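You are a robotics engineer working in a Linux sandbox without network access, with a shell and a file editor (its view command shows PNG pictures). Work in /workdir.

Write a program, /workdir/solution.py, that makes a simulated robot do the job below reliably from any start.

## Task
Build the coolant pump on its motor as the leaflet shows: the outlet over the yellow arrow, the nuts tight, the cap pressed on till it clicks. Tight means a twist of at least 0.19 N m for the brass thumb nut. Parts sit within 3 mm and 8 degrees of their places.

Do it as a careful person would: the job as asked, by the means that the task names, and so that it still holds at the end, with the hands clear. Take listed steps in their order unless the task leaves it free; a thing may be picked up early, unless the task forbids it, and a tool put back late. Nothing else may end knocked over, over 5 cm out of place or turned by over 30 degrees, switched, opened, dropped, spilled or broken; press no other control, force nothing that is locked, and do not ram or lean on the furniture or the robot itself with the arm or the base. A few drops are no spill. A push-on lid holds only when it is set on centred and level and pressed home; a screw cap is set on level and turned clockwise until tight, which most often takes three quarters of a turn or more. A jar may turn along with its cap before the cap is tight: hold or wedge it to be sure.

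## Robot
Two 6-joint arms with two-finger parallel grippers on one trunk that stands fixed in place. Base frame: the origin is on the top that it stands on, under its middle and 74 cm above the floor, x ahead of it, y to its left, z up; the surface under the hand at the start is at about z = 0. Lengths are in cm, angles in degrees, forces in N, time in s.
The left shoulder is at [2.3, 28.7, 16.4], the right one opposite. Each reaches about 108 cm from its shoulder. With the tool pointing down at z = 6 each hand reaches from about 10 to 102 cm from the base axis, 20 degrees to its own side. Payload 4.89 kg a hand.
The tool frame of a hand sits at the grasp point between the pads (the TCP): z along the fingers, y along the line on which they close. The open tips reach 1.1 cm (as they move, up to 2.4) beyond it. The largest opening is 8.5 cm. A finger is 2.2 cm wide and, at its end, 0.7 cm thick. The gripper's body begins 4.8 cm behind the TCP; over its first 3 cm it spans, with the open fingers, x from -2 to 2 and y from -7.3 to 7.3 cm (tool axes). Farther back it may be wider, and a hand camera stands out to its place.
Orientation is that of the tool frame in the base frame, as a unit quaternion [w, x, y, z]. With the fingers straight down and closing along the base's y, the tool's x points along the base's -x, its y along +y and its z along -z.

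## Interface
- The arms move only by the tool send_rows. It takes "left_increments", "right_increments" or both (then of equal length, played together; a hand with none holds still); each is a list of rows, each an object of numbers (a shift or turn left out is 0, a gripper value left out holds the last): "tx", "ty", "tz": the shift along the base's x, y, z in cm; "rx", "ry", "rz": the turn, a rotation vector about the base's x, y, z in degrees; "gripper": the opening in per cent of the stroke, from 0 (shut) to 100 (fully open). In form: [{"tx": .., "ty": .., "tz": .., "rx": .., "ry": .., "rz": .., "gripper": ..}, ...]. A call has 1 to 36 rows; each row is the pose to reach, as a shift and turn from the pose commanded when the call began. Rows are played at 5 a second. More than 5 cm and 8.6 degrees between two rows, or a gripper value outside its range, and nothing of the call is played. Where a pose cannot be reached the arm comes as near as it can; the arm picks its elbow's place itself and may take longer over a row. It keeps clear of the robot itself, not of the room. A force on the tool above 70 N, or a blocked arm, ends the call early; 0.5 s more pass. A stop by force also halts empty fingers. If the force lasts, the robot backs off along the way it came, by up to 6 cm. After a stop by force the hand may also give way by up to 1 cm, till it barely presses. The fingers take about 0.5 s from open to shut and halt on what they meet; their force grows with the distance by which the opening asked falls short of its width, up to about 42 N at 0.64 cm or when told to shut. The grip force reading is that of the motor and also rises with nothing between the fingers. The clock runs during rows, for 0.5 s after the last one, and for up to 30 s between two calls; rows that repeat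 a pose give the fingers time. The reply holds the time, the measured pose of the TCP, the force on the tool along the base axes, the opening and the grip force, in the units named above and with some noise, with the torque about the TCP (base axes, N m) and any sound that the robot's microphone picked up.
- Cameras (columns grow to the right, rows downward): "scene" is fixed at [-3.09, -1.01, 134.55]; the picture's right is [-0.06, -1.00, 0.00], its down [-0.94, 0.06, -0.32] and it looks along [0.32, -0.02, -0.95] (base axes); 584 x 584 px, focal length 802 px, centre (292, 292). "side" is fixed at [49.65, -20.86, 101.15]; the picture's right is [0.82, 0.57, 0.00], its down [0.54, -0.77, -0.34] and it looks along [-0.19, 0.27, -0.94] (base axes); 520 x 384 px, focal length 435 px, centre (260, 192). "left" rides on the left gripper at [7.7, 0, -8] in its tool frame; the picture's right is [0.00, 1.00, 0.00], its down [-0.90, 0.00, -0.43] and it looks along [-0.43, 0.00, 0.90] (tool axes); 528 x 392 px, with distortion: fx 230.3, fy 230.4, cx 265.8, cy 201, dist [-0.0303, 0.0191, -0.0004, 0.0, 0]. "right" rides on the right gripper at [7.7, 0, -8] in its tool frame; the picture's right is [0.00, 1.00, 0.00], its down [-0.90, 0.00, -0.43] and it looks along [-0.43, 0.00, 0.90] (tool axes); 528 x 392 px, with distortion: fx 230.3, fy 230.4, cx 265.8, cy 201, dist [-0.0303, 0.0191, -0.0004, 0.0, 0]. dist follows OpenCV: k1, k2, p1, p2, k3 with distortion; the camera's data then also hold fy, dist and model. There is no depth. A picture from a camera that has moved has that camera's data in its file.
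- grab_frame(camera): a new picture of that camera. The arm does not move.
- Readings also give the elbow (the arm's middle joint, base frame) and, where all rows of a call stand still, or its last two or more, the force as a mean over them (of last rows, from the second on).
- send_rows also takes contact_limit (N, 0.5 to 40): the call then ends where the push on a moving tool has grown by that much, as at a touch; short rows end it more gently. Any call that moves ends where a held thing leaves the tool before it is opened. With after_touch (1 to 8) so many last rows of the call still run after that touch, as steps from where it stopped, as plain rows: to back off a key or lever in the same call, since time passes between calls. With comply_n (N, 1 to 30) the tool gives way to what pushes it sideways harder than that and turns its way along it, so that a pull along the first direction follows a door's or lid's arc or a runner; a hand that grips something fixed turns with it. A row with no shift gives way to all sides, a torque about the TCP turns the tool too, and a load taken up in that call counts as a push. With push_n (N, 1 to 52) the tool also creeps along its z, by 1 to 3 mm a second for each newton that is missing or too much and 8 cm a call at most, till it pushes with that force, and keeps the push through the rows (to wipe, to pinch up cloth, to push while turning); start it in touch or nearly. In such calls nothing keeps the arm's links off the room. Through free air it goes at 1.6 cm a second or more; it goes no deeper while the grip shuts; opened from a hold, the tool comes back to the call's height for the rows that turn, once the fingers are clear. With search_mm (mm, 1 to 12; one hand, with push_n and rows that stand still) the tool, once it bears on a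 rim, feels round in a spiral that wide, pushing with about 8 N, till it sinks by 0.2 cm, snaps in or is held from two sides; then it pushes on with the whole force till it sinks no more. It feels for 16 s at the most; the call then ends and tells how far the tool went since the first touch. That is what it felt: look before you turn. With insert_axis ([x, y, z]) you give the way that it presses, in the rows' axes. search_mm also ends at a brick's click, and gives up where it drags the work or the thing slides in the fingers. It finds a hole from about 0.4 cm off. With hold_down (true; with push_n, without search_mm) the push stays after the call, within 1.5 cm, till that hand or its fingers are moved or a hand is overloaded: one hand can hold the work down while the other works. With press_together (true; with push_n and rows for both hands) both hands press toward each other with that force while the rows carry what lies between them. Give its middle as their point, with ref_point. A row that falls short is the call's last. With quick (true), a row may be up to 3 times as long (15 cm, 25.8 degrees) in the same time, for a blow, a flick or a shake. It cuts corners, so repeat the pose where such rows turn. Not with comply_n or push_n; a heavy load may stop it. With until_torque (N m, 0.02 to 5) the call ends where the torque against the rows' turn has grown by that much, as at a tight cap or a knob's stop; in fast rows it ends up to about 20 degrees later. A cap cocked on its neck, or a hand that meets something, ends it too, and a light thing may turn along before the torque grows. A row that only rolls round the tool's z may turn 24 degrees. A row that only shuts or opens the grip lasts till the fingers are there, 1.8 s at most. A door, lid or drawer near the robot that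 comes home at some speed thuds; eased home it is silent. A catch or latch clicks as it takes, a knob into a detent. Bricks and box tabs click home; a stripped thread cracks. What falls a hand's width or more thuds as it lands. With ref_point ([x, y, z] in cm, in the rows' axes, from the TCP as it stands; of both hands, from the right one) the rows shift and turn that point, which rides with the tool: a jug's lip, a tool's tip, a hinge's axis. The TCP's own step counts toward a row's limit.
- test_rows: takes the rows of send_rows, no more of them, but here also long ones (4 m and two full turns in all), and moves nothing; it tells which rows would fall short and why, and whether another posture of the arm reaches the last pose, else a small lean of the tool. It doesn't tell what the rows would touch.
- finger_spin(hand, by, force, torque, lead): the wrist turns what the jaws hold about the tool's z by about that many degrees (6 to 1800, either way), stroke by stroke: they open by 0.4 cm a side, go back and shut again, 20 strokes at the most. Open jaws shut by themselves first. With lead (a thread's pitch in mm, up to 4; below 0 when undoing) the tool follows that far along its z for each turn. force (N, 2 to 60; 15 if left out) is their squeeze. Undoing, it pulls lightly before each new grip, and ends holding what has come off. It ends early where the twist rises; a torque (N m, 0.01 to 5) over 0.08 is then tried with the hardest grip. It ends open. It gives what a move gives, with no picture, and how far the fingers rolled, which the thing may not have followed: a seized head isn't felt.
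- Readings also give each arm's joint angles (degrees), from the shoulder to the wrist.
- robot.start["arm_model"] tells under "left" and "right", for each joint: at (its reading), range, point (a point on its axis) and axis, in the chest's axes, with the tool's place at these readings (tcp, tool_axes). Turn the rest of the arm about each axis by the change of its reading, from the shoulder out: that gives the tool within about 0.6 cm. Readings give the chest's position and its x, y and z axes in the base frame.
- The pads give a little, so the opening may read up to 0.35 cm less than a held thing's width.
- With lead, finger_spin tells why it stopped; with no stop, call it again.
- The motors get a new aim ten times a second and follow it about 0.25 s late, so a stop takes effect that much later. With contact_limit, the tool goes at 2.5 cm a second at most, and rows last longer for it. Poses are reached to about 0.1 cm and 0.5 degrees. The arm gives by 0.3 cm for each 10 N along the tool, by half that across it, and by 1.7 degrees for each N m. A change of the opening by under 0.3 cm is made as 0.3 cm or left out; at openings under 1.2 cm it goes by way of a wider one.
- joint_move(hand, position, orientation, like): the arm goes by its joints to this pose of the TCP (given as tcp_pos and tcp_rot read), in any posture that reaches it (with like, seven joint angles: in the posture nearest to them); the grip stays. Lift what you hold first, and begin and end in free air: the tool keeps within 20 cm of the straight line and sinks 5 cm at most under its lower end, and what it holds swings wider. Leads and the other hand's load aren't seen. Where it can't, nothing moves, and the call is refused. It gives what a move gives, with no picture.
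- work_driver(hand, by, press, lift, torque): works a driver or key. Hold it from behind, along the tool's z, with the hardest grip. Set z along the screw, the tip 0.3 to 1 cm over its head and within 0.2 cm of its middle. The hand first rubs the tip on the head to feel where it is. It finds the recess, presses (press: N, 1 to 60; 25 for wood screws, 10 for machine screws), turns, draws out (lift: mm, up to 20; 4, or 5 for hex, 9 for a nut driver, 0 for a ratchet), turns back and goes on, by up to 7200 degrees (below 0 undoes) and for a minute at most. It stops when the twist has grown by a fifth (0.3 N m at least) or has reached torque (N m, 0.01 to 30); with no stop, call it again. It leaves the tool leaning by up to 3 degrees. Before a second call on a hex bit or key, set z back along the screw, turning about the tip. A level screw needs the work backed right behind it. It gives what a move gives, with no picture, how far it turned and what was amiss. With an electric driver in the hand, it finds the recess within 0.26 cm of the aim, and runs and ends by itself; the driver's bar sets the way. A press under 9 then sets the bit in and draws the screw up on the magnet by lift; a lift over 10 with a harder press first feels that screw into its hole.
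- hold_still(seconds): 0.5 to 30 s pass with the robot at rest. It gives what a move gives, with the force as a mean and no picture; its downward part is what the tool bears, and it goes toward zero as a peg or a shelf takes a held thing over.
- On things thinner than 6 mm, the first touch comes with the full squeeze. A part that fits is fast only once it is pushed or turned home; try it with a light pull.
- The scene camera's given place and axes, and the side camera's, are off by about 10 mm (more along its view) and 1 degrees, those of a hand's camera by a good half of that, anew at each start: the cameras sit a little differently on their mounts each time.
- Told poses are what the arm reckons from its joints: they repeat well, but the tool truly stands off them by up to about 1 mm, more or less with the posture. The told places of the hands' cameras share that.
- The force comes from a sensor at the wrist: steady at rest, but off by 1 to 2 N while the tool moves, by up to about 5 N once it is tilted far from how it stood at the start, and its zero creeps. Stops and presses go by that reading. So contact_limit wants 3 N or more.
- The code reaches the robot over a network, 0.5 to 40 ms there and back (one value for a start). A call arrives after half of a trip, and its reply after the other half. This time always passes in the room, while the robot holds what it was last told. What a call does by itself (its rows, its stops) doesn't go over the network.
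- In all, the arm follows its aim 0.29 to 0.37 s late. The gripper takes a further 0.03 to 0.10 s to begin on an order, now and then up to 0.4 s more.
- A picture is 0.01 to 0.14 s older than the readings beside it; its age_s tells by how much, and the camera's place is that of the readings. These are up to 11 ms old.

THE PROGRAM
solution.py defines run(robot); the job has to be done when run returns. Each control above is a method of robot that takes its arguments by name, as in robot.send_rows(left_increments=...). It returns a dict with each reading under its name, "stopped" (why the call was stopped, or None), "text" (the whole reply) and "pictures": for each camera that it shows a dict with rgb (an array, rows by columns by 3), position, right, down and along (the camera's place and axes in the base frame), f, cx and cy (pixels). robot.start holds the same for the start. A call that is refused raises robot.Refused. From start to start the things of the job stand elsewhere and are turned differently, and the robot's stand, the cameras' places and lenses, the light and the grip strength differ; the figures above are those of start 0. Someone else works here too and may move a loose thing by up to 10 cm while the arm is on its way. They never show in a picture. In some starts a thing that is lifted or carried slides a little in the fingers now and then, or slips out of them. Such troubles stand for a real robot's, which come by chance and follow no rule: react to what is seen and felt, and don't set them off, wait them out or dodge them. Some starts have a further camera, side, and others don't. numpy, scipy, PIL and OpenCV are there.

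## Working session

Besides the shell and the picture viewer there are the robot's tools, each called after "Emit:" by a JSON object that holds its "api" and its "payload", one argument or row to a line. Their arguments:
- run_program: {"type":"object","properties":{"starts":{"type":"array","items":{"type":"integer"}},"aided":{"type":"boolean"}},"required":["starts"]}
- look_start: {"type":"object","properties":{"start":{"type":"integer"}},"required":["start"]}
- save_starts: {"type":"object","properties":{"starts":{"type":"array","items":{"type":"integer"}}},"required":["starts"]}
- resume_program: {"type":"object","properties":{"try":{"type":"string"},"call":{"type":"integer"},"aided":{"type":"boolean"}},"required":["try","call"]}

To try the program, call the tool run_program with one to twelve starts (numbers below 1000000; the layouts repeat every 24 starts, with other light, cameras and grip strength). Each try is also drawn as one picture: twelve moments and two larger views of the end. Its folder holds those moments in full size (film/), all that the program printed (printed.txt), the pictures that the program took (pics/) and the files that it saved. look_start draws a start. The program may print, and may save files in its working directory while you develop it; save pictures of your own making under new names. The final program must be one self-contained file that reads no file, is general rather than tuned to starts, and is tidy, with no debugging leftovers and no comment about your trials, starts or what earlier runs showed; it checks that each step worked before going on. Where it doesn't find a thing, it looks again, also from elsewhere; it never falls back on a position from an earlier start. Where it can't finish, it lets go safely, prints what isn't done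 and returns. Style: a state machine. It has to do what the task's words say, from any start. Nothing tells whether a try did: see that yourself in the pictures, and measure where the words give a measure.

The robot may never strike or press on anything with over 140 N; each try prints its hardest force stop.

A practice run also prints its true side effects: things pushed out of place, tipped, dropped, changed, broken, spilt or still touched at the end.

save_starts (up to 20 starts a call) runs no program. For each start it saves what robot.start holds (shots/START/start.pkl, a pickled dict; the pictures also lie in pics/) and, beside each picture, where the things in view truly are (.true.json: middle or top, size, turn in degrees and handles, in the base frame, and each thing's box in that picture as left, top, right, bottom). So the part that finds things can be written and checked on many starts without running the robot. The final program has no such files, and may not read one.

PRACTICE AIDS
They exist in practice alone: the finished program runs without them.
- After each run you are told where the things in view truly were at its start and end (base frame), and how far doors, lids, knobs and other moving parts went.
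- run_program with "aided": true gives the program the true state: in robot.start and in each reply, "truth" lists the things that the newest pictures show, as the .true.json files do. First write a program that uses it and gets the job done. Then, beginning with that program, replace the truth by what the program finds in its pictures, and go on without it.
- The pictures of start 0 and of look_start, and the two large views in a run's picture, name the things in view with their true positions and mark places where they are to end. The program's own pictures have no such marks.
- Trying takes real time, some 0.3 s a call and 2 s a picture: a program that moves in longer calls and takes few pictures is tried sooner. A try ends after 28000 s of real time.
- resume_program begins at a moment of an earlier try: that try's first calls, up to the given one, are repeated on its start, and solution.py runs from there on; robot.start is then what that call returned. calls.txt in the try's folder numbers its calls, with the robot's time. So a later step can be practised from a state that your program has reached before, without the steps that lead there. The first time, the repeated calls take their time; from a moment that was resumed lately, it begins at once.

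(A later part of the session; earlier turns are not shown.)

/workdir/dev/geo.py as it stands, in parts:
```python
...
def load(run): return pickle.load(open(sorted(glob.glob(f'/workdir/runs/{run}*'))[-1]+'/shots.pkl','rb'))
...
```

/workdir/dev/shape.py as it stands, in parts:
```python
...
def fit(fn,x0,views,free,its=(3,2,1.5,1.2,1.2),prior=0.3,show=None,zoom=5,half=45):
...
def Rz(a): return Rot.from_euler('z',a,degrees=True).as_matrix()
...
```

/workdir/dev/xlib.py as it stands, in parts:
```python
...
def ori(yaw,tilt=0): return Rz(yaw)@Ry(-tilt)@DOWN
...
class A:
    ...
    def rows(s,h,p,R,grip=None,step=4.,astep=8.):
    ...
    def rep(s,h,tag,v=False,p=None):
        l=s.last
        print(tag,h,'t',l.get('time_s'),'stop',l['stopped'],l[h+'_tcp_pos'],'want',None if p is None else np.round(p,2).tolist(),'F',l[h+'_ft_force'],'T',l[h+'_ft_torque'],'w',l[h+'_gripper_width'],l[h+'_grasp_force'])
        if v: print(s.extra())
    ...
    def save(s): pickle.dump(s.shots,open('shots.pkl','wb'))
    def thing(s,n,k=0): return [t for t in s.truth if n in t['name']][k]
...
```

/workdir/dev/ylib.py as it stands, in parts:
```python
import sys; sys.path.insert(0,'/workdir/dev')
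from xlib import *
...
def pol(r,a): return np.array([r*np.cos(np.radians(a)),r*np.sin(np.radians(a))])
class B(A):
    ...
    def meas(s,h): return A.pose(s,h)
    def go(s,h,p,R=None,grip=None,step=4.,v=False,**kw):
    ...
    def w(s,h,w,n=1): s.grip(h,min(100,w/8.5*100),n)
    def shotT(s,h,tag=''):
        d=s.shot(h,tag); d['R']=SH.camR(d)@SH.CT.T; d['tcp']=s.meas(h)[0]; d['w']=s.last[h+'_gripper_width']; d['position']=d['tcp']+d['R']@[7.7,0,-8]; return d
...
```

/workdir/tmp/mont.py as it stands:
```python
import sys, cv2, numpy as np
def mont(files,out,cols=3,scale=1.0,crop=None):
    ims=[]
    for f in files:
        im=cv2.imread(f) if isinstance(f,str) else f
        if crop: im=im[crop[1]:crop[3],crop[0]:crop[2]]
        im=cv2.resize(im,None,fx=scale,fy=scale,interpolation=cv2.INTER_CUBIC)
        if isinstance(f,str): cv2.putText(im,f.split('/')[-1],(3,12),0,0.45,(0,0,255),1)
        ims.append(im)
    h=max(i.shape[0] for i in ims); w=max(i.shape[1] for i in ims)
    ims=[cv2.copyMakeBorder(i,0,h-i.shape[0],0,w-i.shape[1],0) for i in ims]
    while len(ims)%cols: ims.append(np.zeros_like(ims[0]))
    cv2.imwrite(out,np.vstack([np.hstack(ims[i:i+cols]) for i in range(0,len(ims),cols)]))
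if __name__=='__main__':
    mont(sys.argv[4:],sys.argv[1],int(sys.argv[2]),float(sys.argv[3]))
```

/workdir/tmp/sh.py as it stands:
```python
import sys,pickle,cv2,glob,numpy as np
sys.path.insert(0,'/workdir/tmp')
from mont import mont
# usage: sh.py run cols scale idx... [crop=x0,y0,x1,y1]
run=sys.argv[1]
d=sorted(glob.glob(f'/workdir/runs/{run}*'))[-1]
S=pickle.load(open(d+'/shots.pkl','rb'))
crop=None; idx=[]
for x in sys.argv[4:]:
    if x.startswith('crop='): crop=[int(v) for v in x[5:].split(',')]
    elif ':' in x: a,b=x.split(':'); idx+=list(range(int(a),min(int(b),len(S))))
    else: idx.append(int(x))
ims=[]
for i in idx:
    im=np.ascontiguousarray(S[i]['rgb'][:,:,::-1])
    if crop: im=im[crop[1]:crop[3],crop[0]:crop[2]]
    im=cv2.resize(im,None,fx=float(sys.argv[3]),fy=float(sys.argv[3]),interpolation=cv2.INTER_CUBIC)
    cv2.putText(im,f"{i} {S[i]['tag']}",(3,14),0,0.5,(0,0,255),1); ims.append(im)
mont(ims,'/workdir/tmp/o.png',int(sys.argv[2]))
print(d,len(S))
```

```bash
cd /workdir; python3 - <<'EOF'
import pickle
S=pickle.load(open('runs/014_start0/shots.pkl','rb'))
for s in S:
    print(s['tag'],[(t['name'][-6:],t['centre'],t['tilt'],t['foot_top_z']) for t in s['truth'] if 'front' in t['name'] or 'seal' in t['name'] or 'rear' in t['name']])
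EOF
python3 tmp/sh.py 014 3 1.6 0 5 6 12 18 21 crop=100,100,430,392
```

```text
down [('casing', [43.5, -22.9, 11.6], 0, [9.5, 13.6]), ('g seal', [43.5, -22.8, 13.3], 0, [13.1, 13.5]), ('casing', [44.3, -23.9, 15.8], 0, [13.5, 18.1])]
stroke [('casing', [43.5, -22.9, 11.6], 0, [9.5, 13.6]), ('g seal', [43.5, -22.8, 13.3], 0, [13.1, 13.5]), ('casing', [44.3, -23.9, 15.8], 0, [13.5, 18.1])]
stroke [('casing', [43.5, -22.9, 11.6], 0, [9.5, 13.6]), ('g seal', [43.5, -22.8, 13.3], 0, [13.1, 13.5]), ('casing', [44.3, -23.9, 15.8], 0, [13.5, 18.1])]
stroke [('casing', [43.5, -22.9, 11.6], 0, [9.5, 13.6]), ('g seal', [43.5, -22.8, 13.3], 0, [13.1, 13.5]), ('casing', [44.2, -23.9, 15.8], 0, [13.5, 18.1])]
stroke [('casing', [43.5, -22.9, 11.6], 0, [9.5, 13.6]), ('g seal', [43.5, -22.8, 13.3], 0, [13.1, 13.5]), ('casing', [44.2, -23.9, 15.8], 0, [13.5, 18.1])]
stroke [('casing', [43.5, -22.8, 11.6], 0, [9.5, 13.6]), ('g seal', [43.5, -22.8, 13.3], 0, [13.1, 13.5]), ('casing', [44.2, -23.8, 15.8], 0, [13.5, 18.1])]
touch [('casing', [43.5, -22.7, 11.6], 0, [9.5, 13.6]), ('g seal', [43.5, -22.7, 13.3], 0, [13.1, 13.5]), ('casing', [44.2, -23.7, 16.0], 3, [13.4, 18.6])]
t [('casing', [43.5, -22.7, 11.6], 0, [9.5, 13.6]), ('g seal', [43.5, -22.7, 13.3], 0, [13.1, 13.5]), ('casing', [44.2, -23.7, 16.0], 3, [13.4, 18.6])]
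t [('casing', [43.5, -22.7, 11.6], 0, [9.5, 13.6]), ('g seal', [43.5, -22.7, 13.3], 0, [13.1, 13.5]), ('casing', [44.2, -23.7, 16.0], 3, [13.4, 18.6])]
t [('casing', [43.5, -22.7, 11.6], 0, [9.5, 13.6]), ('g seal', [43.5, -22.7, 13.3], 0, [13.1, 13.5]), ('casing', [44.2, -23.7, 16.0], 3, [13.4, 18.6])]
t [('casing', [43.5, -22.8, 11.6], 0, [9.5, 13.6]), ('g seal', [43.5, -22.7, 13.3], 0, [13.1, 13.5]), ('casing', [44.2, -23.7, 16.0], 3, [13.4, 18.6])]
t [('casing', [43.5, -22.8, 11.6], 0, [9.5, 13.6]), ('g seal', [43.5, -22.7, 13.3], 0, [13.1, 13.5]), ('casing', [44.2, -23.7, 16.0], 3, [13.4, 18.6])]
t [('casing', [43.5, -22.8, 11.6], 0, [9.5, 13.6]), ('g seal', [43.5, -22.7, 13.3], 0, [13.1, 13.5]), ('casing', [44.2, -23.7, 16.0], 3, [13.4, 18.6])]
t [('casing', [43.5, -22.8, 11.6], 0, [9.5, 13.6]), ('g seal', [43.5, -22.7, 13.3], 0, [13.1, 13.5]), ('casing', [44.2, -23.7, 16.0], 3, [13.4, 18.6])]
t [('casing', [43.5, -22.8, 11.6], 0, [9.5, 13.6]), ('g seal', [43.5, -22.7, 13.3], 0, [13.1, 13.5]), ('casing', [44.2, -23.7, 16.0], 3, [13.4, 18.6])]
t [('casing', [43.5, -22.7, 11.6], 0, [9.5, 13.6]), ('g seal', [43.5, -22.7, 13.3], 0, [13.1, 13.5]), ('casing', [44.2, -23.7, 16.0], 3, [13.4, 18.6])]
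t [('casing', [43.5, -22.7, 11.6], 0, [9.5, 13.6]), ('g seal', [43.5, -22.7, 13.3], 0, [13.1, 13.5]), ('casing', [44.2, -23.7, 16.0], 3, [13.3, 18.6])]
t [('casing', [43.5, -22.7, 11.6], 0, [9.5, 13.6]), ('g seal', [43.5, -22.7, 13.3], 0, [13.1, 13.5]), ('casing', [44.2, -23.7, 16.0], 3, [13.3, 18.6])]
t [('casing', [43.5, -22.7, 11.6], 0, [9.5, 13.6]), ('g seal', [43.5, -22.7, 13.3], 0, [13.1, 13.5]), ('casing', [44.2, -23.7, 16.0], 3, [13.3, 18.6])]
t [('casing', [43.5, -22.7, 11.6], 0, [9.5, 13.6]), ('g seal', [43.5, -22.7, 13.3], 0, [13.1, 13.5]), ('casing', [44.2, -23.7, 16.0], 3, [13.3, 18.7])]
t [('casing', [43.5, -22.7, 11.6], 0, [9.5, 13.6]), ('g seal', [43.5, -22.7, 13.3], 0, [13.1, 13.5]), ('casing', [44.2, -23.7, 16.0], 3, [13.3, 18.7])]
done [('casing', [43.5, -22.7, 11.6], 0, [9.5, 13.6]), ('g seal', [43.5, -22.7, 13.3], 0, [13.1, 13.5]), ('casing', [44.2, -23.7, 16.0], 3, [13.3, 18.7])]
/workdir/runs/014_start0 22
```

View /workdir/tmp/o.png

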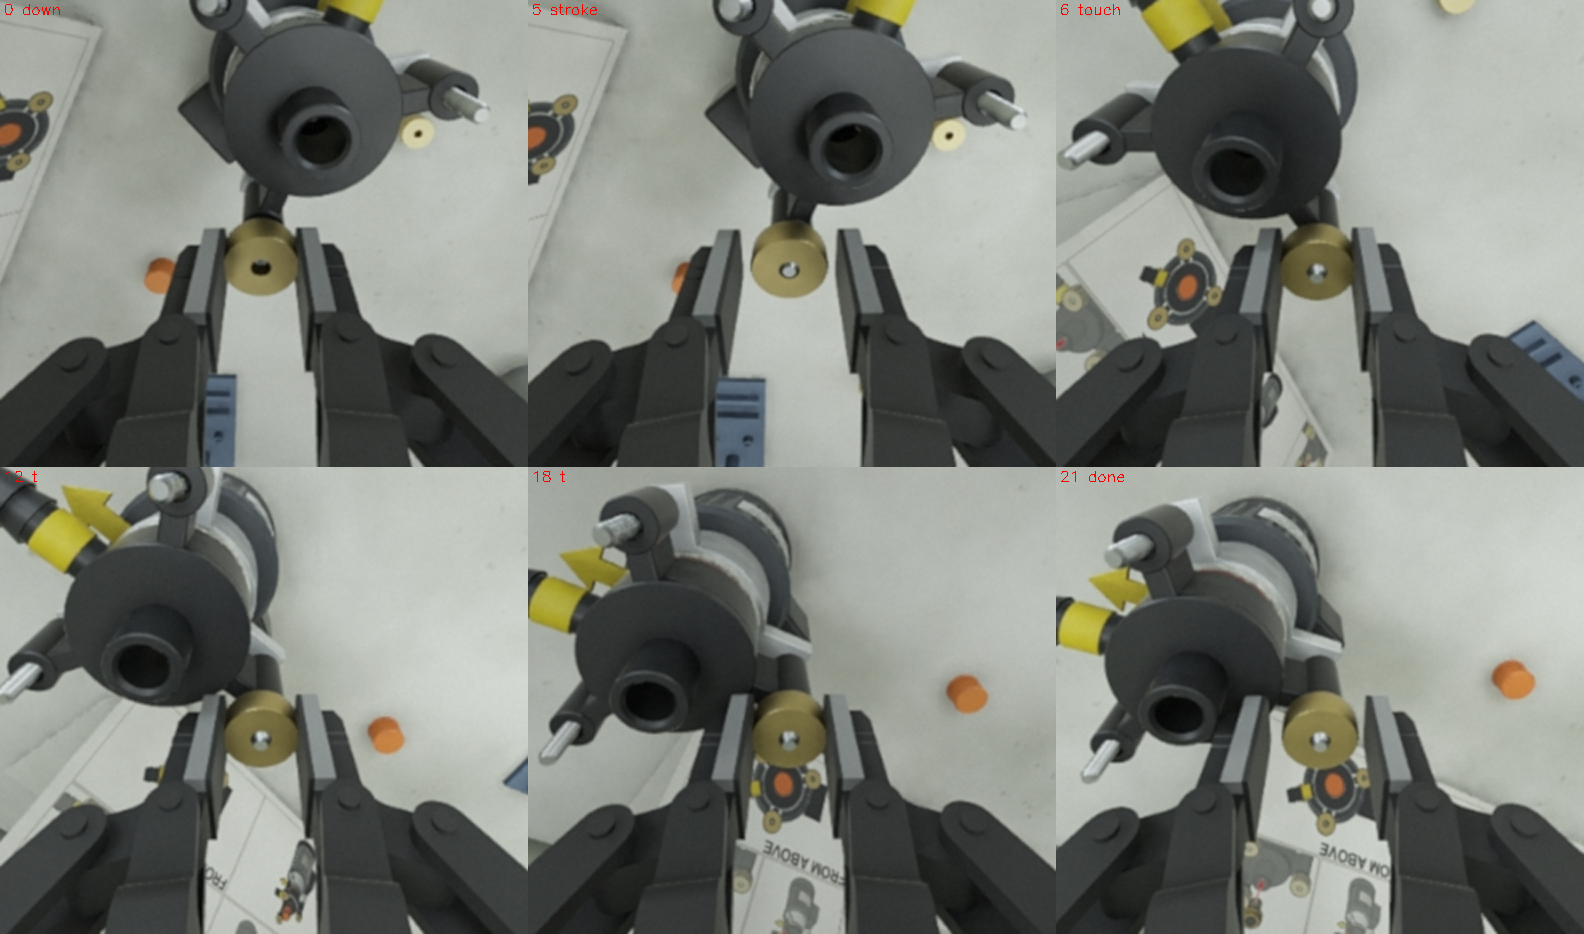

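```bash
cd /workdir; cat > solution.py <<'EOF'
import sys; sys.path.insert(0,'/workdir/dev')
from ylib import *
def run(robot):
    a=B(robot); L='left'
    M=np.array([43.52,-22.84]); my=-86.0
    def tr(*ns): print('   ',[(t['name'][-8:],t['centre'],t['yaw'],t['tilt'],t['foot_top_z']) for t in a.truth if any(n in t['name'] for n in ns) and t['centre'][2]>5])
    def send(rows,**kw):
        t=time.time()
        a.last=robot.send_rows(left_increments=rows,**kw)
        a.rep(L,'rows'); print('  j7',a.last['left_joint angles'][6],'real',round(time.time()-t,1),[x for x in a.last['text'].split('\n') if 'sound' in x or 'heard' in x]); return a.last['stopped']
    def locate():
        nonlocal M,my
        a.go(L,[*M,23],ori(my+180)); v=a.shotT(L,'front')
        x=SH.fit(front_fn,dict(x=M[0],y=M[1],z=13.5,yaw=my),[v],['x','y','z','yaw']); M=np.array([x['x'],x['y']]); my=x['yaw']
    a.w(L,3.2); a.go(L,[*M,23])
    op=3.2/8.5*100
    for N,ang in (([44.55,-6.02],180),([31.7,-21.7],60),([21.8,-29.4],300)):
        locate(); S=M+pol(4.5,my+ang); a.go(L,[*M,25])
        a.go(L,[*N,25],ori(60),grip=50); a.go(L,[*N,5]); v=a.shotT(L,'nut')
        x=SH.fit(nut_fn,dict(x=N[0],y=N[1],z=0),[v],['x','y']); N=np.array([x['x'],x['y']])
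        a.go(L,[*N,.6+2.4],step=1,contact_limit=10); a.w(L,0,1)
        a.go(L,[*N,25]); a.go(L,[*S,25],ori(115)); a.go(L,[*S,21.2]); 
        a.go(L,[*S,18.8],step=.3,contact_limit=6); a.shotT(L,'down'); tr('nut')
        for k in range(6):
            st=send([dict(rz=-23.5*i,tz=-0.0065*i,gripper=0.) for i in range(0,15)],until_torque=0.15)
            if st or k==5: break
            send([dict(gripper=op)]+[dict(rz=23.5*i) for i in range(1,15)])
        a.w(L,3.2); a.cmd[L]=a.meas(L); a.shotT(L,'run'); tr('nut','front'); a.go(L,[*S,23]); a.go(L,[*S,23],ori(0))
    a.save()
    for rnd in range(2):
      locate()
      for ang in (180,60,300):
        S=M+pol(4.5,my+ang); a.go(L,[*S,23],ori(115)); a.go(L,[*S,19.15]); a.w(L,0)
        for k in range(15):
            send([dict(rz=-10.*i) for i in (1,2)])
            if abs(a.last['left_ft_torque'][2])>(0.15,0.3)[rnd]: break
        a.w(L,3.2); a.cmd[L]=a.meas(L); a.shotT(L,'tight'); tr('nut','front','motor'); a.go(L,[*S,23])
    locate()
    a.save()
EOF
```

```text
(no output)
```

Emit:
{"api": "resume_program", "payload": {
  "try": "011_start0",
  "call": 138,
  "aided": true
}}

```text
start 0: the program crashed; ended at 443 s after 199 calls; force stops 1, the hardest at 83 N; side effects: pump nut0 is still touched; picture: runs/015_start0/film.png
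truly, at the start (base frame, cm): pump motor middle [44.3, -22.5, 8.9], turned -116.0 degrees; white rear casing middle [36.2, -8.8, 2.1], turned -138.0 degrees; ceramic spindle middle [30.8, 26.5, 3.4], turned -68.0 degrees; carbon thrust ring middle [30.6, 21.6, 1.7], turned -68.0 degrees; carbon thrust ring middle [34.5, 23.2, 1.7], turned -68.0 degrees; green impeller middle [27.5, -1.5, 1.5], turned 87.0 degrees; red casing seal middle [34.9, 16.3, 1.6], turned -68.0 degrees; black front casing middle [20.2, -16.2, 2.3], turned -163.0 degrees; brass inlet strainer middle [23.0, 5.8, 1.1], turned -51.0 degrees; brass thumb nut middle [44.5, -6.0, 0.8], turned -74.0 degrees; brass thumb nut middle [31.7, -21.7, 0.8], turned 28.0 degrees; brass thumb nut middle [21.8, -29.4, 0.8], turned -66.0 degrees; orange inlet cap middle [44.9, 0.2, 0.9], turned -149.0 degrees; pump leaflet middle [67.5, 0.9, 13.3], turned -97.0 degrees; pump parts board middle [32.3, 22.8, 1.1], turned -68.0 degrees
truly, at the end (base frame, cm): pump motor middle [42.4, -21.8, 8.9], turned -51.0 degrees; white rear casing middle [42.3, -22.6, 11.6], turned -69.0 degrees; red casing seal middle [42.3, -22.5, 13.4], turned 36.0 degrees; black front casing middle [43.5, -22.3, 16.0], turned -51.0 degrees; brass inlet strainer middle [23.0, 5.8, 1.1], turned -51.0 degrees; brass thumb nut middle [38.1, -20.9, 16.9], turned 98.0 degrees; brass thumb nut middle [45.8, -19.7, 17.2], turned 86.0 degrees; brass thumb nut middle [21.8, -29.4, 0.8], turned -66.0 degrees; orange inlet cap middle [44.9, 0.2, 0.9], turned -149.0 degrees; pump leaflet middle [67.5, 0.9, 13.3], turned -97.0 degrees
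[0.28, -0.78, 0.29] w 2.61 41.9
  j7 -174.2 real 5.8 []
rows left t 437.1 stop None [37.56, -22.45, 18.19] want None F [5.1, 11.2, 33.8] T [0.33, -0.83, 0.29] w 2.61 41.9
  j7 -174.1 real 5.3 []
rows left t 438.0 stop None [37.41, -22.51, 18.18] want None F [4.8, 10.9, 33.9] T [0.35, -0.83, 0.29] w 2.61 41.8
  j7 -174.2 real 6.7 []
grip left t 439.0 stop None [37.29, -22.59, 17.96] want None F [3.3, 10.0, 29.6] T [0.35, -0.59, 0.18] w 3.53 10.3
left joints allow a turn about the tool's z of: [0.0, -350.0] | stops so far: 1
    [('mp motor', [42.1, -22.4, 9.2], -55.0, 4, [0.0, 18.4]), ('t casing', [42.8, -23.4, 16.1], -55.0, 4, [13.5, 18.8]), ('humb nut', [37.4, -21.6, 17.0], 178.0, 4, [16.1, 17.8]), ('humb nut', [45.2, -20.9, 17.7], 82.0, 4, [16.8, 18.6])]
go left t 439.9 stop None [38.64, -22.91, 17.85] want [47.66, -24.54, 23.0] F [-2.2, 7.2, 12.9] T [0.14, -0.29, 0.12] w 3.37 4.1
go left t 440.7 stop None [37.84, -23.25, 18.02] want [39.92, -25.43, 23.0] F [5.3, 4.6, 13.6] T [0.04, -0.32, 0.01] w 3.4 6.1
go left t 441.7 stop stopped in row 1 (left hand): the force on the tool passed its limit at 83 N (the readings are from after the stop); the commanded pose is now the measured one [38.37, -23.05, 17.8] want [39.92, -25.43, 19.15] F [4.4, 4.8, 5.9] T [-0.02, -0.02, -0.04] w 3.37 4.0
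grip left t 443.4 stop stopped in row 1 (left hand): the held thing left the tool; the commanded pose is now the measured one [38.46, -23.37, 18.31] want None F [3.8, -1.5, 1.4] T [-0.14, -0.02, -0.05] w 0.0 31.7
left joints allow a turn about the tool's z of: [0.0, -350.0] | stops so far: 2, the hardest at 83 N | stopped in row 1 (left hand): the held thing left the tool; the commanded pose is now the measured one
Traceback (most recent call last):
  File "solution.py", line 35, in run
    send([dict(rz=-10.*i) for i in (1,2)])
    ~~~~^^^^^^^^^^^^^^^^^^^^^^^^^^^^^^^^^^
  File "solution.py", line 9, in send
    a.last=robot.send_rows(left_increments=rows,**kw)
           ~~~~~~~~~~~~~~~^^^^^^^^^^^^^^^^^^^^^^^^^^^
Refused: row 1 steps farther than a row can; nothing moved
```

```bash
cd /workdir; cut -c1-330 runs/015*/printed.txt | grep -v 'joints allow' | grep -v '^go' | sed 's/want None//; s/stop None//' | awk '/^  j7/{printf "%s",$0; next}{printf "\n%s",$0}'
```

```text
grip left t 155.8  [43.51, -22.86, 18.68]  F [0.5, 0.3, 0.2] T [-0.05, 0.08, 0.04] w 3.23 0.0
x=43.575(0.005) y=-22.845(0.009) z=13.495(0.018) yaw=-85.805(0.105) | med 0.256 287
x=44.563(0.008) y=-5.996(0.009) | med 0.194 83
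grip left t 166.8  [44.55, -6.04, 3.02]  F [0.3, 0.7, 0.5] T [-0.11, 0.04, 0.02] w 2.44 41.1
    [('humb nut', [43.2, -18.3, 17.4], -22.0, 0, [16.7, 18.2])]
rows left t 177.1  [43.28, -18.33, 19.58]  F [0.1, 0.9, -0.3] T [-0.07, 0.04, 0.05] w 2.44 40.9  j7 -166.4 real 19.7 []
rows left t 181.0  [43.27, -18.34, 19.56]  F [0.0, 0.4, -0.2] T [-0.06, 0.02, 0.02] w 3.23 0.0  j7 162.5 real 4.1 []
rows left t 184.8  [43.3, -18.34, 19.49]  F [0.3, 0.4, -0.4] T [-0.02, 0.07, 0.05] w 2.41 41.6  j7 -166.6 real 18.0 []
rows left t 188.7  [43.29, -18.34, 19.46]  F [0.7, 0.0, -0.2] T [0.0, 0.13, 0.02] w 3.2 0.0  j7 162.7 real 5.0 []
rows left t 192.5  [43.29, -18.32, 19.38]  F [0.4, 0.6, -0.3] T [-0.05, 0.11, 0.04] w 2.41 41.6  j7 -166.4 real 20.0 []
rows left t 196.4  [43.29, -18.34, 19.4]  F [0.3, -0.2, -0.6] T [0.02, 0.07, 0.01] w 3.2 0.0  j7 162.7 real 5.5 []
rows left t 200.2  [43.24, -18.3, 19.34]  F [0.0, 4.4, 0.1] T [-0.01, 0.03, 0.04] w 2.41 41.6  j7 -166.5 real 23.5 []
rows left t 204.5  [43.23, -18.39, 19.28]  F [-0.1, 0.1, -0.1] T [-0.03, 0.0, 0.01] w 3.2 0.1  j7 162.5 real 9.9 []
rows left t 208.3  [43.3, -18.31, 19.21]  F [-0.4, 3.8, -0.5] T [-0.04, 0.03, 0.04] w 2.44 41.7  j7 -166.6 real 24.8 []
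rows left t 212.2  [43.28, -18.34, 19.23]  F [0.1, 0.2, -0.2] T [-0.04, 0.03, 0.01] w 3.23 0.0  j7 162.5 real 6.5 []
rows left t 216.0  [43.31, -18.31, 19.16]  F [2.3, 2.8, -0.3] T [-0.06, 0.06, 0.04] w 2.48 42.4  j7 -166.8 real 24.5 []
grip left t 217.1  [43.21, -18.35, 19.16]  F [-0.4, 0.1, -0.1] T [-0.03, -0.02, 0.0] w 3.17 0.0
    [('t casing', [44.2, -23.9, 15.8], -116.0, 0, [13.5, 18.1]), ('humb nut', [43.2, -18.3, 16.9], 171.0, 0, [16.1, 17.6])]
x=43.485(0.009) y=-22.783(0.011) z=13.572(0.023) yaw=-85.983(0.100) | med 0.286 290
x=31.727(0.008) y=-21.628(0.007) | med 0.126 82
grip left t 228.9  [31.67, -21.8, 3.01]  F [0.4, -0.2, 0.4] T [-0.01, 0.04, 0.05] w 2.48 41.6
    [('humb nut', [43.2, -18.3, 16.9], 171.0, 0, [16.1, 17.6]), ('humb nut', [47.6, -24.8, 17.4], 81.0, 0, [16.7, 18.2])]
rows left t 237.7  [47.45, -24.98, 19.67]  F [3.4, 1.6, -0.1] T [-0.11, 0.03, 0.04] w 2.48 41.9  j7 -175.5 real 12.1 []
rows left t 241.6  [47.33, -24.97, 19.64]  F [0.2, 0.0, -0.2] T [-0.02, 0.05, -0.01] w 3.23 0.2  j7 153.7 real 4.3 []
rows left t 246.2  [47.42, -25.05, 19.55]  F [2.9, -2.9, 0.1] T [0.06, -0.17, 0.04] w 2.41 41.0  j7 -175.1 real 26.3 []
rows left t 250.1  [47.3, -25.0, 19.57]  F [-0.3, 0.5, -0.1] T [-0.08, -0.01, 0.02] w 3.2 0.2  j7 153.9 real 8.6 []
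rows left t 253.9  [47.38, -25.09, 19.52]  F [1.9, -3.3, 0.2] T [0.03, 0.1, 0.05] w 2.41 41.4  j7 -175.0 real 27.9 []
rows left t 257.8  [47.34, -25.04, 19.47]  F [0.4, 0.4, 0.1] T [-0.06, 0.09, 0.01] w 3.2 0.1  j7 153.6 real 11.8 []
rows left t 261.6  [47.39, -25.07, 19.37]  F [1.7, -3.1, 0.3] T [0.07, -0.11, 0.03] w 2.48 41.9  j7 -175.2 real 25.5 []
rows left t 265.4  [47.53, -24.96, 19.38]  F [4.8, -0.6, 0.3] T [-0.04, -0.05, -0.02] w 3.2 2.3  j7 154.0 real 16.7 []
rows left t 269.3  [47.46, -25.11, 19.41]  F [3.1, -3.6, 0.3] T [-0.14, -0.17, 0.05] w 2.38 41.8  j7 -174.8 real 22.7 []
rows left t 274.0  [47.47, -25.02, 19.44]  F [4.6, -1.8, 1.4] T [-0.05, -0.02, -0.08] w 3.23 1.6  j7 153.7 real 33.1 []
rows left t 276.7 stop stopped in row 7 (left hand): the held thing left the tool; the commanded pose is now the measured one [47.2, -24.94, 19.31]  F [-3.5, 1.5, -1.5] T [0.0, 0.16, 0.07] w 0.0 30.5  j7 24.0 real 19.8 []
grip left t 278.1  [47.18, -24.96, 19.36]  F [-2.0, -1.8, 0.1] T [-0.03, 0.06, 0.0] w 3.2 0.2
    [('t casing', [46.9, -24.4, 15.8], -81.0, 0, [13.5, 18.1]), ('humb nut', [42.9, -20.4, 16.9], -155.0, 0, [16.1, 17.6]), ('humb nut', [50.1, -23.3, 17.1], 44.0, 0, [16.4, 17.9])]
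x=43.483(0.016) y=-23.074(0.028) z=13.757(0.049) yaw=-89.105(0.299) | med 0.21 64
x=21.765(0.013) y=-29.433(0.020) | med 0.239 79
grip left t 289.4  [26.31, -28.08, 21.21]  F [0.3, 0.5, 0.3] T [-0.08, 0.05, 0.02] w 0.0 33.3
    [('humb nut', [42.9, -20.4, 16.9], -155.0, 0, [16.1, 17.6]), ('humb nut', [50.1, -23.3, 17.1], 44.0, 0, [16.4, 17.9])]
rows left t 300.0  [41.09, -24.62, 36.79]  F [0.8, 0.2, -0.1] T [-0.04, 0.15, 0.02] w 0.0 32.7  j7 -169.7 real 3.2 []
rows left t 303.9  [41.12, -24.59, 36.73]  F [0.1, -0.2, 0.0] T [0.02, 0.03, 0.03] w 3.2 0.1  j7 159.3 real 2.9 []
rows left t 307.8  [41.09, -24.61, 36.66]  F [-0.1, 0.2, -0.2] T [-0.02, 0.02, 0.01] w 0.0 33.7  j7 -169.6 real 3.3 []
rows left t 312.0  [41.09, -24.59, 36.66]  F [0.1, 0.1, 0.4] T [0.0, 0.02, 0.01] w 3.2 0.0  j7 159.6 real 3.8 []
rows left t 315.9  [41.09, -24.59, 36.61]  F [0.2, 0.2, 0.0] T [-0.03, 0.04, 0.0] w 0.0 33.9  j7 -169.4 real 5.5 []
rows left t 319.7  [41.11, -24.59, 36.56]  F [0.7, -0.4, 0.3] T [0.04, 0.12, 0.02] w 3.2 0.1  j7 159.4 real 4.5 []
rows left t 323.6  [41.13, -24.61, 36.51]  F [0.1, 0.3, -0.3] T [-0.06, 0.04, 0.02] w 0.0 33.6  j7 -169.5 real 5.6 []
rows left t 327.4  [41.14, -24.61, 36.48]  F [0.6, 0.0, 0.0] T [-0.02, 0.12, 0.0] w 3.2 0.1  j7 159.4 real 3.3 []
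rows left t 331.5  [41.13, -24.61, 36.37]  F [0.8, 0.1, 0.1] T [-0.05, 0.13, 0.01] w 0.0 34.0  j7 -169.8 real 3.6 []
rows left t 335.3  [41.14, -24.6, 36.42]  F [0.3, -0.2, -0.3] T [0.03, 0.07, 0.02] w 3.2 0.0  j7 159.5 real 3.5 []
rows left t 339.2  [41.14, -24.61, 36.34]  F [0.3, 0.2, -0.1] T [-0.04, 0.06, 0.01] w 0.0 33.7  j7 -169.5 real 3.5 []
grip left t 340.6  [41.14, -24.59, 36.34]  F [-0.1, -0.2, 0.1] T [0.0, -0.02, 0.01] w 3.2 0.1
    [('t casing', [46.9, -24.4, 15.8], -81.0, 0, [13.5, 18.1]), ('humb nut', [42.9, -20.4, 16.9], -155.0, 0, [16.1, 17.6]), ('humb nut', [50.1, -23.3, 17.1], 44.0, 0, [16.4, 17.9])]
x=43.677(0.015) y=-22.938(0.021) z=14.352(0.066) yaw=-86.208(0.365) | med 0.177 58
grip left t 349.8  [43.29, -18.51, 19.09]  F [0.7, 1.0, -0.1] T [0.01, 0.08, 0.01] w 0.0 31.4
rows left t 350.8 stop stopped in row 2 (left hand): the held thing left the tool; the commanded pose is now the measured one [43.33, -18.51, 19.1]  F [1.8, 1.0, 0.2] T [-0.06, 0.06, 0.03] w 0.0 34.3  j7 -86.2 real 5.9 []
rows left t 351.9  [43.35, -18.43, 19.1]  F [2.1, 0.8, -0.3] T [-0.02, 0.02, 0.02] w 0.0 33.6  j7 -106.3 real 7.9 []
rows left t 353.0  [43.46, -18.44, 19.18]  F [3.6, 1.3, 1.3] T [-0.05, 0.02, 0.04] w 0.0 34.0  j7 -126.2 real 8.0 []
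rows left t 354.1  [43.34, -18.42, 19.1]  F [2.6, 1.1, 1.5] T [-0.03, 0.07, 0.02] w 0.0 34.2  j7 -146.2 real 6.5 []
rows left t 355.1  [43.33, -18.54, 19.08]  F [0.4, 0.3, -0.5] T [-0.07, 0.06, 0.01] w 0.0 33.9  j7 -166.1 real 4.2 []
rows left t 356.1  [43.37, -18.55, 19.11]  F [4.0, 2.2, 0.4] T [0.03, 0.04, 0.04] w 0.0 33.4  j7 -175.3 real 4.1 []
rows left t 357.0  [43.28, -18.62, 19.14]  F [3.5, 3.5, 0.3] T [-0.02, 0.12, 0.03] w 0.0 33.7  j7 -175.6 real 6.5 []
rows left t 357.9  [43.2, -18.66, 19.14]  F [4.6, 2.8, 1.8] T [-0.02, 0.1, 0.06] w 0.0 33.8  j7 -175.5 real 6.1 []
rows left t 358.7  [43.05, -18.73, 19.18]  F [2.5, 5.1, 2.1] T [-0.05, 0.04, 0.03] w 0.0 33.7  j7 -175.4 real 5.9 []
rows left t 359.5  [42.93, -18.83, 19.2]  F [4.0, 2.9, 1.7] T [-0.03, 0.02, 0.05] w 0.0 33.3  j7 -175.3 real 5.2 []
rows left t 360.4  [42.82, -18.94, 19.22]  F [3.6, 4.1, 2.1] T [-0.04, 0.07, 0.02] w 0.0 33.8  j7 -175.7 real 5.5 []
rows left t 361.2  [42.72, -19.03, 19.24]  F [3.0, 4.4, 2.2] T [-0.02, 0.04, 0.02] w 0.0 33.7  j7 -175.6 real 5.1 []
rows left t 362.1  [42.62, -19.14, 19.26]  F [2.3, 4.1, 1.4] T [-0.01, 0.02, 0.02] w 0.0 33.5  j7 -175.4 real 4.7 []
rows left t 362.9  [42.48, -19.26, 19.26]  F [4.4, 3.1, 2.1] T [-0.06, 0.08, 0.04] w 0.0 33.8  j7 -175.3 real 4.6 []
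rows left t 363.8  [42.41, -19.36, 19.25]  F [2.9, 4.1, 2.9] T [0.01, 0.03, 0.01] w 0.0 33.8  j7 -175.2 real 4.6 []
grip left t 365.4  [42.47, -19.33, 19.43]  F [1.3, 2.8, 3.2] T [-0.09, 0.13, -0.03] w 3.2 0.1
    [('mp motor', [43.7, -22.1, 8.9], -45.0, 0, [0.0, 17.8]), ('t casing', [45.0, -22.5, 15.8], -44.0, 0, [13.5, 18.1]), ('humb nut', [39.5, -21.7, 16.9], -153.0, 0, [16.1, 17.6]), ('humb nut', [47.0, -19.7, 17.1], 81.0, 0, [16.4, 17.9])]
grip left t 369.2  [42.99, -18.69, 18.82]  F [0.2, 0.6, 0.8] T [-0.08, 0.05, 0.01] w 0.0 33.9
rows left t 370.1  [42.97, -18.82, 18.8]  F [-0.2, 0.4, 0.5] T [-0.06, -0.01, 0.01] w 0.0 33.8  j7 -175.6 real 1.5 []
rows left t 370.9  [42.8, -18.92, 18.8]  F [0.8, 0.4, -0.1] T [-0.08, 0.12, 0.02] w 0.0 34.3  j7 -175.3 real 1.3 []
rows left t 371.8  [42.7, -19.01, 18.81]  F [1.0, -0.2, -0.1] T [0.04, 0.17, 0.02] w 0.0 34.3  j7 -175.2 real 0.9 []
rows left t 372.6  [42.61, -19.01, 18.81]  F [0.5, 0.1, -0.2] T [-0.01, 0.1, 0.01] w 0.0 34.4  j7 -175.6 real 1.1 []
rows left t 373.4  [42.5, -19.18, 18.83]  F [0.3, 0.7, 0.2] T [-0.1, 0.07, 0.0] w 0.0 33.5  j7 -175.2 real 1.3 []
rows left t 374.3  [42.38, -19.28, 18.82]  F [0.8, 0.2, -0.5] T [-0.02, 0.14, 0.02] w 0.0 33.9  j7 -175.1 real 0.9 []
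rows left t 375.1  [42.29, -19.37, 18.82]  F [0.6, 0.3, 0.2] T [-0.04, 0.12, 0.02] w 0.0 33.8  j7 -175.5 real 0.9 []
rows left t 376.0  [42.18, -19.48, 18.81]  F [0.1, 0.8, -0.2] T [-0.11, 0.03, 0.03] w 0.0 34.0  j7 -175.1 real 1.3 []
rows left t 376.9  [42.05, -19.57, 18.81]  F [0.7, 0.8, -0.1] T [-0.13, 0.12, 0.01] w 0.0 33.6  j7 -175.5 real 1.3 []
rows left t 377.7  [41.94, -19.57, 18.79]  F [0.4, 0.5, -0.2] T [-0.07, 0.09, 0.01] w 0.0 34.3  j7 -175.4 real 1.2 []
rows left t 378.5  [41.8, -19.68, 18.8]  F [0.6, 0.6, 0.2] T [-0.08, 0.12, 0.02] w 0.0 33.6  j7 -175.1 real 1.1 []
rows left t 379.4  [41.69, -19.78, 18.8]  F [0.5, 0.7, 0.2] T [-0.11, 0.1, 0.01] w 0.0 34.0  j7 -175.5 real 1.1 []
rows left t 380.2  [41.61, -19.85, 18.8]  F [0.8, 0.3, -0.3] T [-0.06, 0.14, 0.02] w 0.0 33.8  j7 -175.2 real 1.1 []
rows left t 381.1  [41.47, -19.97, 18.77]  F [0.5, 0.4, 0.2] T [-0.06, 0.1, 0.01] w 0.0 33.3  j7 -175.1 real 1.1 []
rows left t 381.9  [41.37, -20.07, 18.76]  F [0.5, 0.3, 0.4] T [-0.04, 0.12, 0.0] w 0.0 34.2  j7 -175.4 real 1.0 []
grip left t 383.0  [41.4, -19.95, 18.85]  F [0.5, 4.8, 1.8] T [-0.03, 0.15, 0.06] w 3.17 0.0
    [('mp motor', [42.7, -21.7, 9.0], -31.0, 1, [0.0, 17.9]), ('t casing', [44.1, -21.8, 15.9], -30.0, 1, [13.5, 18.2]), ('humb nut', [38.5, -22.5, 16.9], -153.0, 1, [16.1, 17.7]), ('humb nut', [45.3, -18.7, 17.2], 100.0, 1, [16.4, 18.0])]
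grip left t 387.4  [47.53, -25.12, 19.08]  F [0.3, 0.4, 0.3] T [-0.07, 0.07, 0.03] w 0.0 33.7
rows left t 388.2  [47.43, -25.22, 19.07]  F [0.0, 1.0, 0.2] T [-0.15, 0.04, -0.01] w 0.0 33.8  j7 -175.2 real 1.1 []
rows left t 389.0  [47.44, -25.22, 19.06]  F [-0.3, 0.9, 0.2] T [-0.14, -0.01, -0.01] w 0.0 34.1  j7 -175.1 real 1.2 []
rows left t 389.9  [47.33, -25.33, 19.07]  F [0.0, 0.8, -0.2] T [-0.11, 0.04, -0.02] w 0.0 33.6  j7 -175.0 real 1.2 []
rows left t 390.7  [47.34, -25.33, 19.16]  F [0.2, 0.5, 0.0] T [-0.08, 0.06, -0.01] w 0.0 34.1  j7 -175.5 real 1.1 []
rows left t 391.6  [47.21, -25.43, 19.16]  F [0.2, 0.7, -0.2] T [-0.09, 0.07, 0.0] w 0.0 33.6  j7 -175.4 real 1.1 []
rows left t 392.4  [47.22, -25.43, 19.16]  F [0.3, 0.7, -0.4] T [-0.1, 0.08, 0.0] w 0.0 33.8  j7 -175.4 real 1.2 []
rows left t 393.3  [47.11, -25.52, 19.17]  F [0.1, 0.3, -0.3] T [-0.04, 0.06, 0.01] w 0.0 34.0  j7 -175.2 real 1.1 []
rows left t 394.1  [47.11, -25.51, 19.17]  F [0.0, 0.4, -0.4] T [-0.05, 0.03, 0.0] w 0.0 33.8  j7 -175.2 real 1.0 []
rows left t 395.0  [47.02, -25.58, 19.14]  F [0.7, 0.4, 0.3] T [-0.06, 0.13, 0.01] w 0.0 33.6  j7 -175.0 real 1.2 []
rows left t 395.8  [47.01, -25.59, 19.13]  F [1.0, 0.8, 0.1] T [-0.12, 0.18, 0.0] w 0.0 34.2  j7 -175.5 real 1.2 []
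rows left t 396.7  [46.92, -25.67, 19.14]  F [0.8, 0.4, -0.1] T [-0.06, 0.15, 0.01] w 0.0 33.5  j7 -175.4 real 1.2 []
rows left t 397.5  [46.93, -25.67, 19.16]  F [0.9, 0.8, -0.2] T [-0.11, 0.16, 0.01] w 0.0 34.4  j7 -175.4 real 1.2 []
rows left t 398.4  [46.85, -25.76, 19.13]  F [0.5, 1.1, -0.1] T [-0.15, 0.12, 0.01] w 0.0 33.7  j7 -175.2 real 1.1 []
rows left t 399.2  [46.84, -25.76, 19.13]  F [0.6, 1.1, -0.3] T [-0.14, 0.12, 0.0] w 0.0 33.7  j7 -175.2 real 1.2 []
rows left t 400.1  [46.71, -25.86, 19.12]  F [-0.2, 0.9, -0.1] T [-0.13, 0.01, 0.0] w 0.0 33.9  j7 -175.1 real 1.1 []
grip left t 401.1  [46.74, -25.87, 19.14]  F [1.9, 0.7, 0.7] T [-0.13, 0.08, 0.04] w 3.17 0.0
    [('mp motor', [43.1, -22.0, 8.9], -49.0, 0, [0.0, 17.8]), ('t casing', [44.4, -22.6, 15.8], -49.0, 0, [13.5, 18.1]), ('humb nut', [38.8, -21.4, 16.9], -175.0, 0, [16.1, 17.6]), ('humb nut', [46.5, -19.9, 17.1], 88.0, 0, [16.4, 17.9])]
x=43.531(0.013) y=-22.749(0.032) z=13.088(0.062) yaw=-83.459(0.412) | med 0.293 93
grip left t 406.5  [39.31, -20.86, 20.34]  F [-8.6, -4.9, 26.2] T [-0.24, 0.39, -0.07] w 0.0 34.1
rows left t 407.6  [39.35, -20.83, 20.23]  F [-6.1, -3.1, 23.9] T [-0.06, 0.27, 0.13] w 0.0 33.6  j7 -175.3 real 7.3 []
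rows left t 408.4  [39.35, -20.83, 20.23]  F [-6.0, -2.9, 23.8] T [-0.06, 0.26, 0.09] w 0.0 33.5  j7 -175.3 real 4.4 []
rows left t 409.3  [39.34, -20.83, 20.23]  F [-2.3, -2.0, 24.0] T [-0.06, 0.16, 0.05] w 0.0 33.4  j7 -175.3 real 3.9 []
rows left t 410.1  [39.32, -20.86, 20.23]  F [0.4, -0.5, 23.1] T [0.01, 0.08, 0.11] w 0.0 33.7  j7 -175.3 real 4.1 []
rows left t 411.0  [39.31, -20.87, 20.23]  F [2.7, 3.1, 23.4] T [0.08, 0.03, 0.09] w 0.0 33.5  j7 -175.3 real 4.1 []
rows left t 411.8  [39.19, -20.88, 20.24]  F [3.6, 6.4, 24.4] T [0.05, -0.01, 0.08] w 0.0 33.5  j7 -175.4 real 4.4 []
rows left t 412.7  [39.11, -20.9, 20.25]  F [3.4, 7.2, 24.0] T [0.1, -0.01, 0.07] w 0.0 33.6  j7 -175.3 real 4.2 []
rows left t 413.5  [38.97, -21.02, 20.25]  F [3.1, 8.3, 23.4] T [0.1, 0.05, 0.05] w 0.0 34.0  j7 -175.4 real 5.3 []
rows left t 414.4  [38.86, -21.11, 20.26]  F [2.7, 8.4, 23.9] T [0.18, 0.09, 0.06] w 0.0 34.5  j7 -175.0 real 4.4 []
rows left t 415.2  [38.77, -21.14, 20.26]  F [2.9, 8.8, 23.6] T [0.15, 0.12, 0.09] w 0.0 33.5  j7 -175.2 real 3.2 []
rows left t 416.1  [38.66, -21.21, 20.28]  F [2.7, 8.8, 23.9] T [0.15, 0.13, 0.07] w 0.0 33.9  j7 -175.1 real 5.1 []
rows left t 416.9  [38.54, -21.29, 20.27]  F [2.6, 8.5, 23.5] T [0.21, 0.15, 0.09] w 0.0 33.3  j7 -175.1 real 3.6 []
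rows left t 417.8  [38.4, -21.35, 20.3]  F [2.4, 8.7, 23.9] T [0.16, 0.16, 0.09] w 0.0 33.6  j7 -175.0 real 5.1 []
rows left t 418.6  [38.21, -21.48, 20.29]  F [1.4, 9.1, 25.8] T [0.18, 0.13, 0.06] w 0.0 33.2  j7 -175.0 real 5.8 []
rows left t 419.5  [38.08, -21.56, 20.29]  F [1.2, 9.2, 25.8] T [0.13, 0.12, 0.08] w 0.0 33.4  j7 -175.3 real 6.0 []
grip left t 421.6  [38.07, -21.57, 20.25]  F [0.1, 0.7, 0.0] T [-0.11, 0.06, -0.02] w 3.2 0.0
    [('mp motor', [42.7, -21.9, 8.9], -55.0, 0, [0.0, 17.8]), ('t casing', [43.9, -22.6, 15.8], -55.0, 0, [13.5, 18.1]), ('humb nut', [38.5, -20.8, 16.9], 180.0, 0, [16.1, 17.6]), ('humb nut', [46.3, -20.1, 17.1], 81.0, 0, [16.4, 17.9])]
grip left t 425.2  [38.86, -21.45, 18.09]  F [-2.6, 7.2, 33.0] T [0.34, -0.42, 0.19] w 2.61 41.8
rows left t 426.1  [38.85, -21.46, 18.09]  F [-0.3, 10.7, 33.3] T [0.16, -0.41, 0.24] w 2.61 41.8  j7 -174.5 real 5.2 []
rows left t 426.9  [38.82, -21.49, 18.09]  F [2.7, 13.1, 33.5] T [0.21, -0.25, 0.22] w 2.61 41.8  j7 -174.8 real 4.4 []
rows left t 427.8  [38.76, -21.54, 18.09]  F [3.5, 14.0, 34.0] T [0.18, -0.36, 0.18] w 2.61 41.8  j7 -174.7 real 5.5 []
rows left t 428.6  [38.66, -21.63, 18.1]  F [3.3, 13.4, 32.9] T [0.37, -0.48, 0.21] w 2.61 41.6  j7 -174.4 real 4.0 []
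rows left t 429.5  [38.52, -21.72, 18.11]  F [3.9, 12.7, 32.6] T [0.41, -0.54, 0.21] w 2.61 41.5  j7 -174.5 real 5.6 []
rows left t 430.3  [38.48, -21.74, 18.11]  F [4.8, 12.1, 32.7] T [0.38, -0.52, 0.26] w 2.61 41.7  j7 -174.3 real 4.0 []
rows left t 431.2  [38.37, -21.83, 18.11]  F [5.4, 12.7, 33.1] T [0.36, -0.53, 0.25] w 2.61 41.8  j7 -174.4 real 4.1 []
rows left t 432.0  [38.31, -21.93, 18.14]  F [5.8, 11.9, 32.3] T [0.35, -0.6, 0.3] w 2.61 42.4  j7 -174.5 real 4.7 []
rows left t 432.9  [38.13, -22.02, 18.14]  F [5.8, 12.5, 34.2] T [0.32, -0.7, 0.25] w 2.61 41.8  j7 -174.2 real 4.8 []
rows left t 433.7  [38.0, -22.15, 18.15]  F [5.9, 12.6, 34.7] T [0.4, -0.71, 0.28] w 2.61 42.0  j7 -174.2 real 4.4 []
rows left t 434.6  [37.87, -22.2, 18.15]  F [5.3, 11.5, 34.0] T [0.4, -0.79, 0.29] w 2.61 42.2  j7 -174.4 real 4.5 []
rows left t 435.4  [37.74, -22.3, 18.16]  F [5.5, 11.7, 33.9] T [0.38, -0.81, 0.29] w 2.61 41.9  j7 -174.2 real 4.4 []
rows left t 436.3  [37.6, -22.37, 18.18]  F [5.3, 10.4, 33.7] T [0.28, -0.78, 0.29] w 2.61 41.9  j7 -174.2 real 5.8 []
rows left t 437.1  [37.56, -22.45, 18.19]  F [5.1, 11.2, 33.8] T [0.33, -0.83, 0.29] w 2.61 41.9  j7 -174.1 real 5.3 []
rows left t 438.0  [37.41, -22.51, 18.18]  F [4.8, 10.9, 33.9] T [0.35, -0.83, 0.29] w 2.61 41.8  j7 -174.2 real 6.7 []
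grip left t 439.0  [37.29, -22.59, 17.96]  F [3.3, 10.0, 29.6] T [0.35, -0.59, 0.18] w 3.53 10.3
    [('mp motor', [42.1, -22.4, 9.2], -55.0, 4, [0.0, 18.4]), ('t casing', [42.8, -23.4, 16.1], -55.0, 4, [13.5, 18.8]), ('humb nut', [37.4, -21.6, 17.0], 178.0, 4, [16.1, 17.8]), ('humb nut', [45.2, -20.9, 17.7], 82.0, 4, [16.8, 18.6])]
grip left t 443.4 stop stopped in row 1 (left hand): the held thing left the tool; the commanded pose is now the measured one [38.46, -23.37, 18.31]  F [3.8, -1.5, 1.4] T [-0.14, -0.02, -0.05] w 0.0 31.7
Traceback (most recent call last):
  File "solution.py", line 35, in run
    send([dict(rz=-10.*i) for i in (1,2)])
    ~~~~^^^^^^^^^^^^^^^^^^^^^^^^^^^^^^^^^^
  File "solution.py", line 9, in send
    a.last=robot.send_rows(left_increments=rows,**kw)
           ~~~~~~~~~~~~~~~^^^^^^^^^^^^^^^^^^^^^^^^^^^
Refused: row 1 steps farther than a row can; nothing moved
```

```bash
cd /workdir; cat > solution.py <<'EOF'
import sys; sys.path.insert(0,'/workdir/dev')
from ylib import *
def run(robot):
    a=B(robot); L='left'
    M=np.array([43.52,-22.84]); my=-86.0
    def tr(*ns): print('   ',[(t['name'][-8:],t['centre'],t['yaw'],t['tilt'],t['foot_top_z']) for t in a.truth if any(n in t['name'] for n in ns) and t['centre'][2]>5])
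    def j7(): return a.last['left_joint angles'][6]
    def send(rows,**kw):
        t=time.time(); p,R=a.cmd[L]
        a.last=robot.send_rows(left_increments=rows,**kw); r=rows[-1]
        a.cmd[L]=a.meas(L) if a.last['stopped'] else (p+[r.get('tx',0),r.get('ty',0),r.get('tz',0)],Rz(r.get('rz',0))@R)
        a.rep(L,'rows'); print('  j7',j7(),'real',round(time.time()-t,1)); return a.last['stopped']
    def wind(j,g=None):
        d=j-j7(); n=int(abs(d)//23.5+1)
        send(([dict(gripper=g)] if g else [])+[dict(rz=d*i/n) for i in range(1,n+1)])
    def locate():
        nonlocal M,my
        a.go(L,[*M,23],ori(my+120)); v=a.shotT(L,'front')
        x=SH.fit(front_fn,dict(x=M[0],y=M[1],z=13.5,yaw=my),[v],['x','y','z','yaw'],its=(5,3,2,1.5)); M=np.array([x['x'],x['y']]); my=x['yaw']
    def nutoff(z):
        v=a.shotT(L,'nut'); p=v['tcp']
        x=SH.fit(nut_fn,dict(x=p[0],y=p[1],z=z),[v],['x','y'],its=(4,2,1.5)); o=np.array([x['x']-p[0],x['y']-p[1],0]); print('   off tool',(o@v['R']).round(3)); return o
    a.w(L,3.2); a.go(L,[*M,23])
    op=3.2/8.5*100
    for N,ang in (([44.55,-6.02],180),([31.7,-21.7],60),([21.8,-29.4],300)):
        locate(); S=M+pol(4.5,my+ang); a.go(L,[*M,25])
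        a.go(L,[*N,25],ori(60),grip=50); a.go(L,[*N,5]); v=a.shotT(L,'nut')
        x=SH.fit(nut_fn,dict(x=N[0],y=N[1],z=0),[v],['x','y']); N=np.array([x['x'],x['y']])
        a.go(L,[*N,.6+2.4],step=1,contact_limit=10); a.w(L,0,1); nutoff(0)
        a.go(L,[*N,25]); a.go(L,[*S,25],ori(90)); a.go(L,[*S,21.2]); wind(162)
        a.go(L,[*S,18.8],step=.3,contact_limit=6); a.shotT(L,'down'); tr('nut')
        for k in range(6):
            st=send([dict(rz=-23.5*i,tz=-0.0065*i,gripper=0.) for i in range(0,15)],until_torque=0.15)
            if st: return a.save()
            if k==5: break
            wind(162,op); nutoff(16.7-.091*(k+1))
        a.w(L,3.2); a.shotT(L,'run'); tr('nut','front'); a.go(L,[*S,23]); wind(80)
    a.save()
    locate(); ang=300
    S=M+pol(4.5,my+ang); a.go(L,[*S,23]); wind(162); a.go(L,[*S,19.15]); nutoff(16.15); a.w(L,0)
    for k in range(16):
        send([dict(rz=-10.*i) for i in (1,2,2)]); a.shotT(L,'t'); tr('nut','motor','front')
        if abs(a.last['left_ft_torque'][2])>0.33 or abs(a.thing('motor')['yaw']+116)>12: break
    a.w(L,3.2); a.shotT(L,'tight'); tr('nut','front','motor'); a.go(L,[*S,23])
    a.save()
EOF
```

```text
(no output)
```

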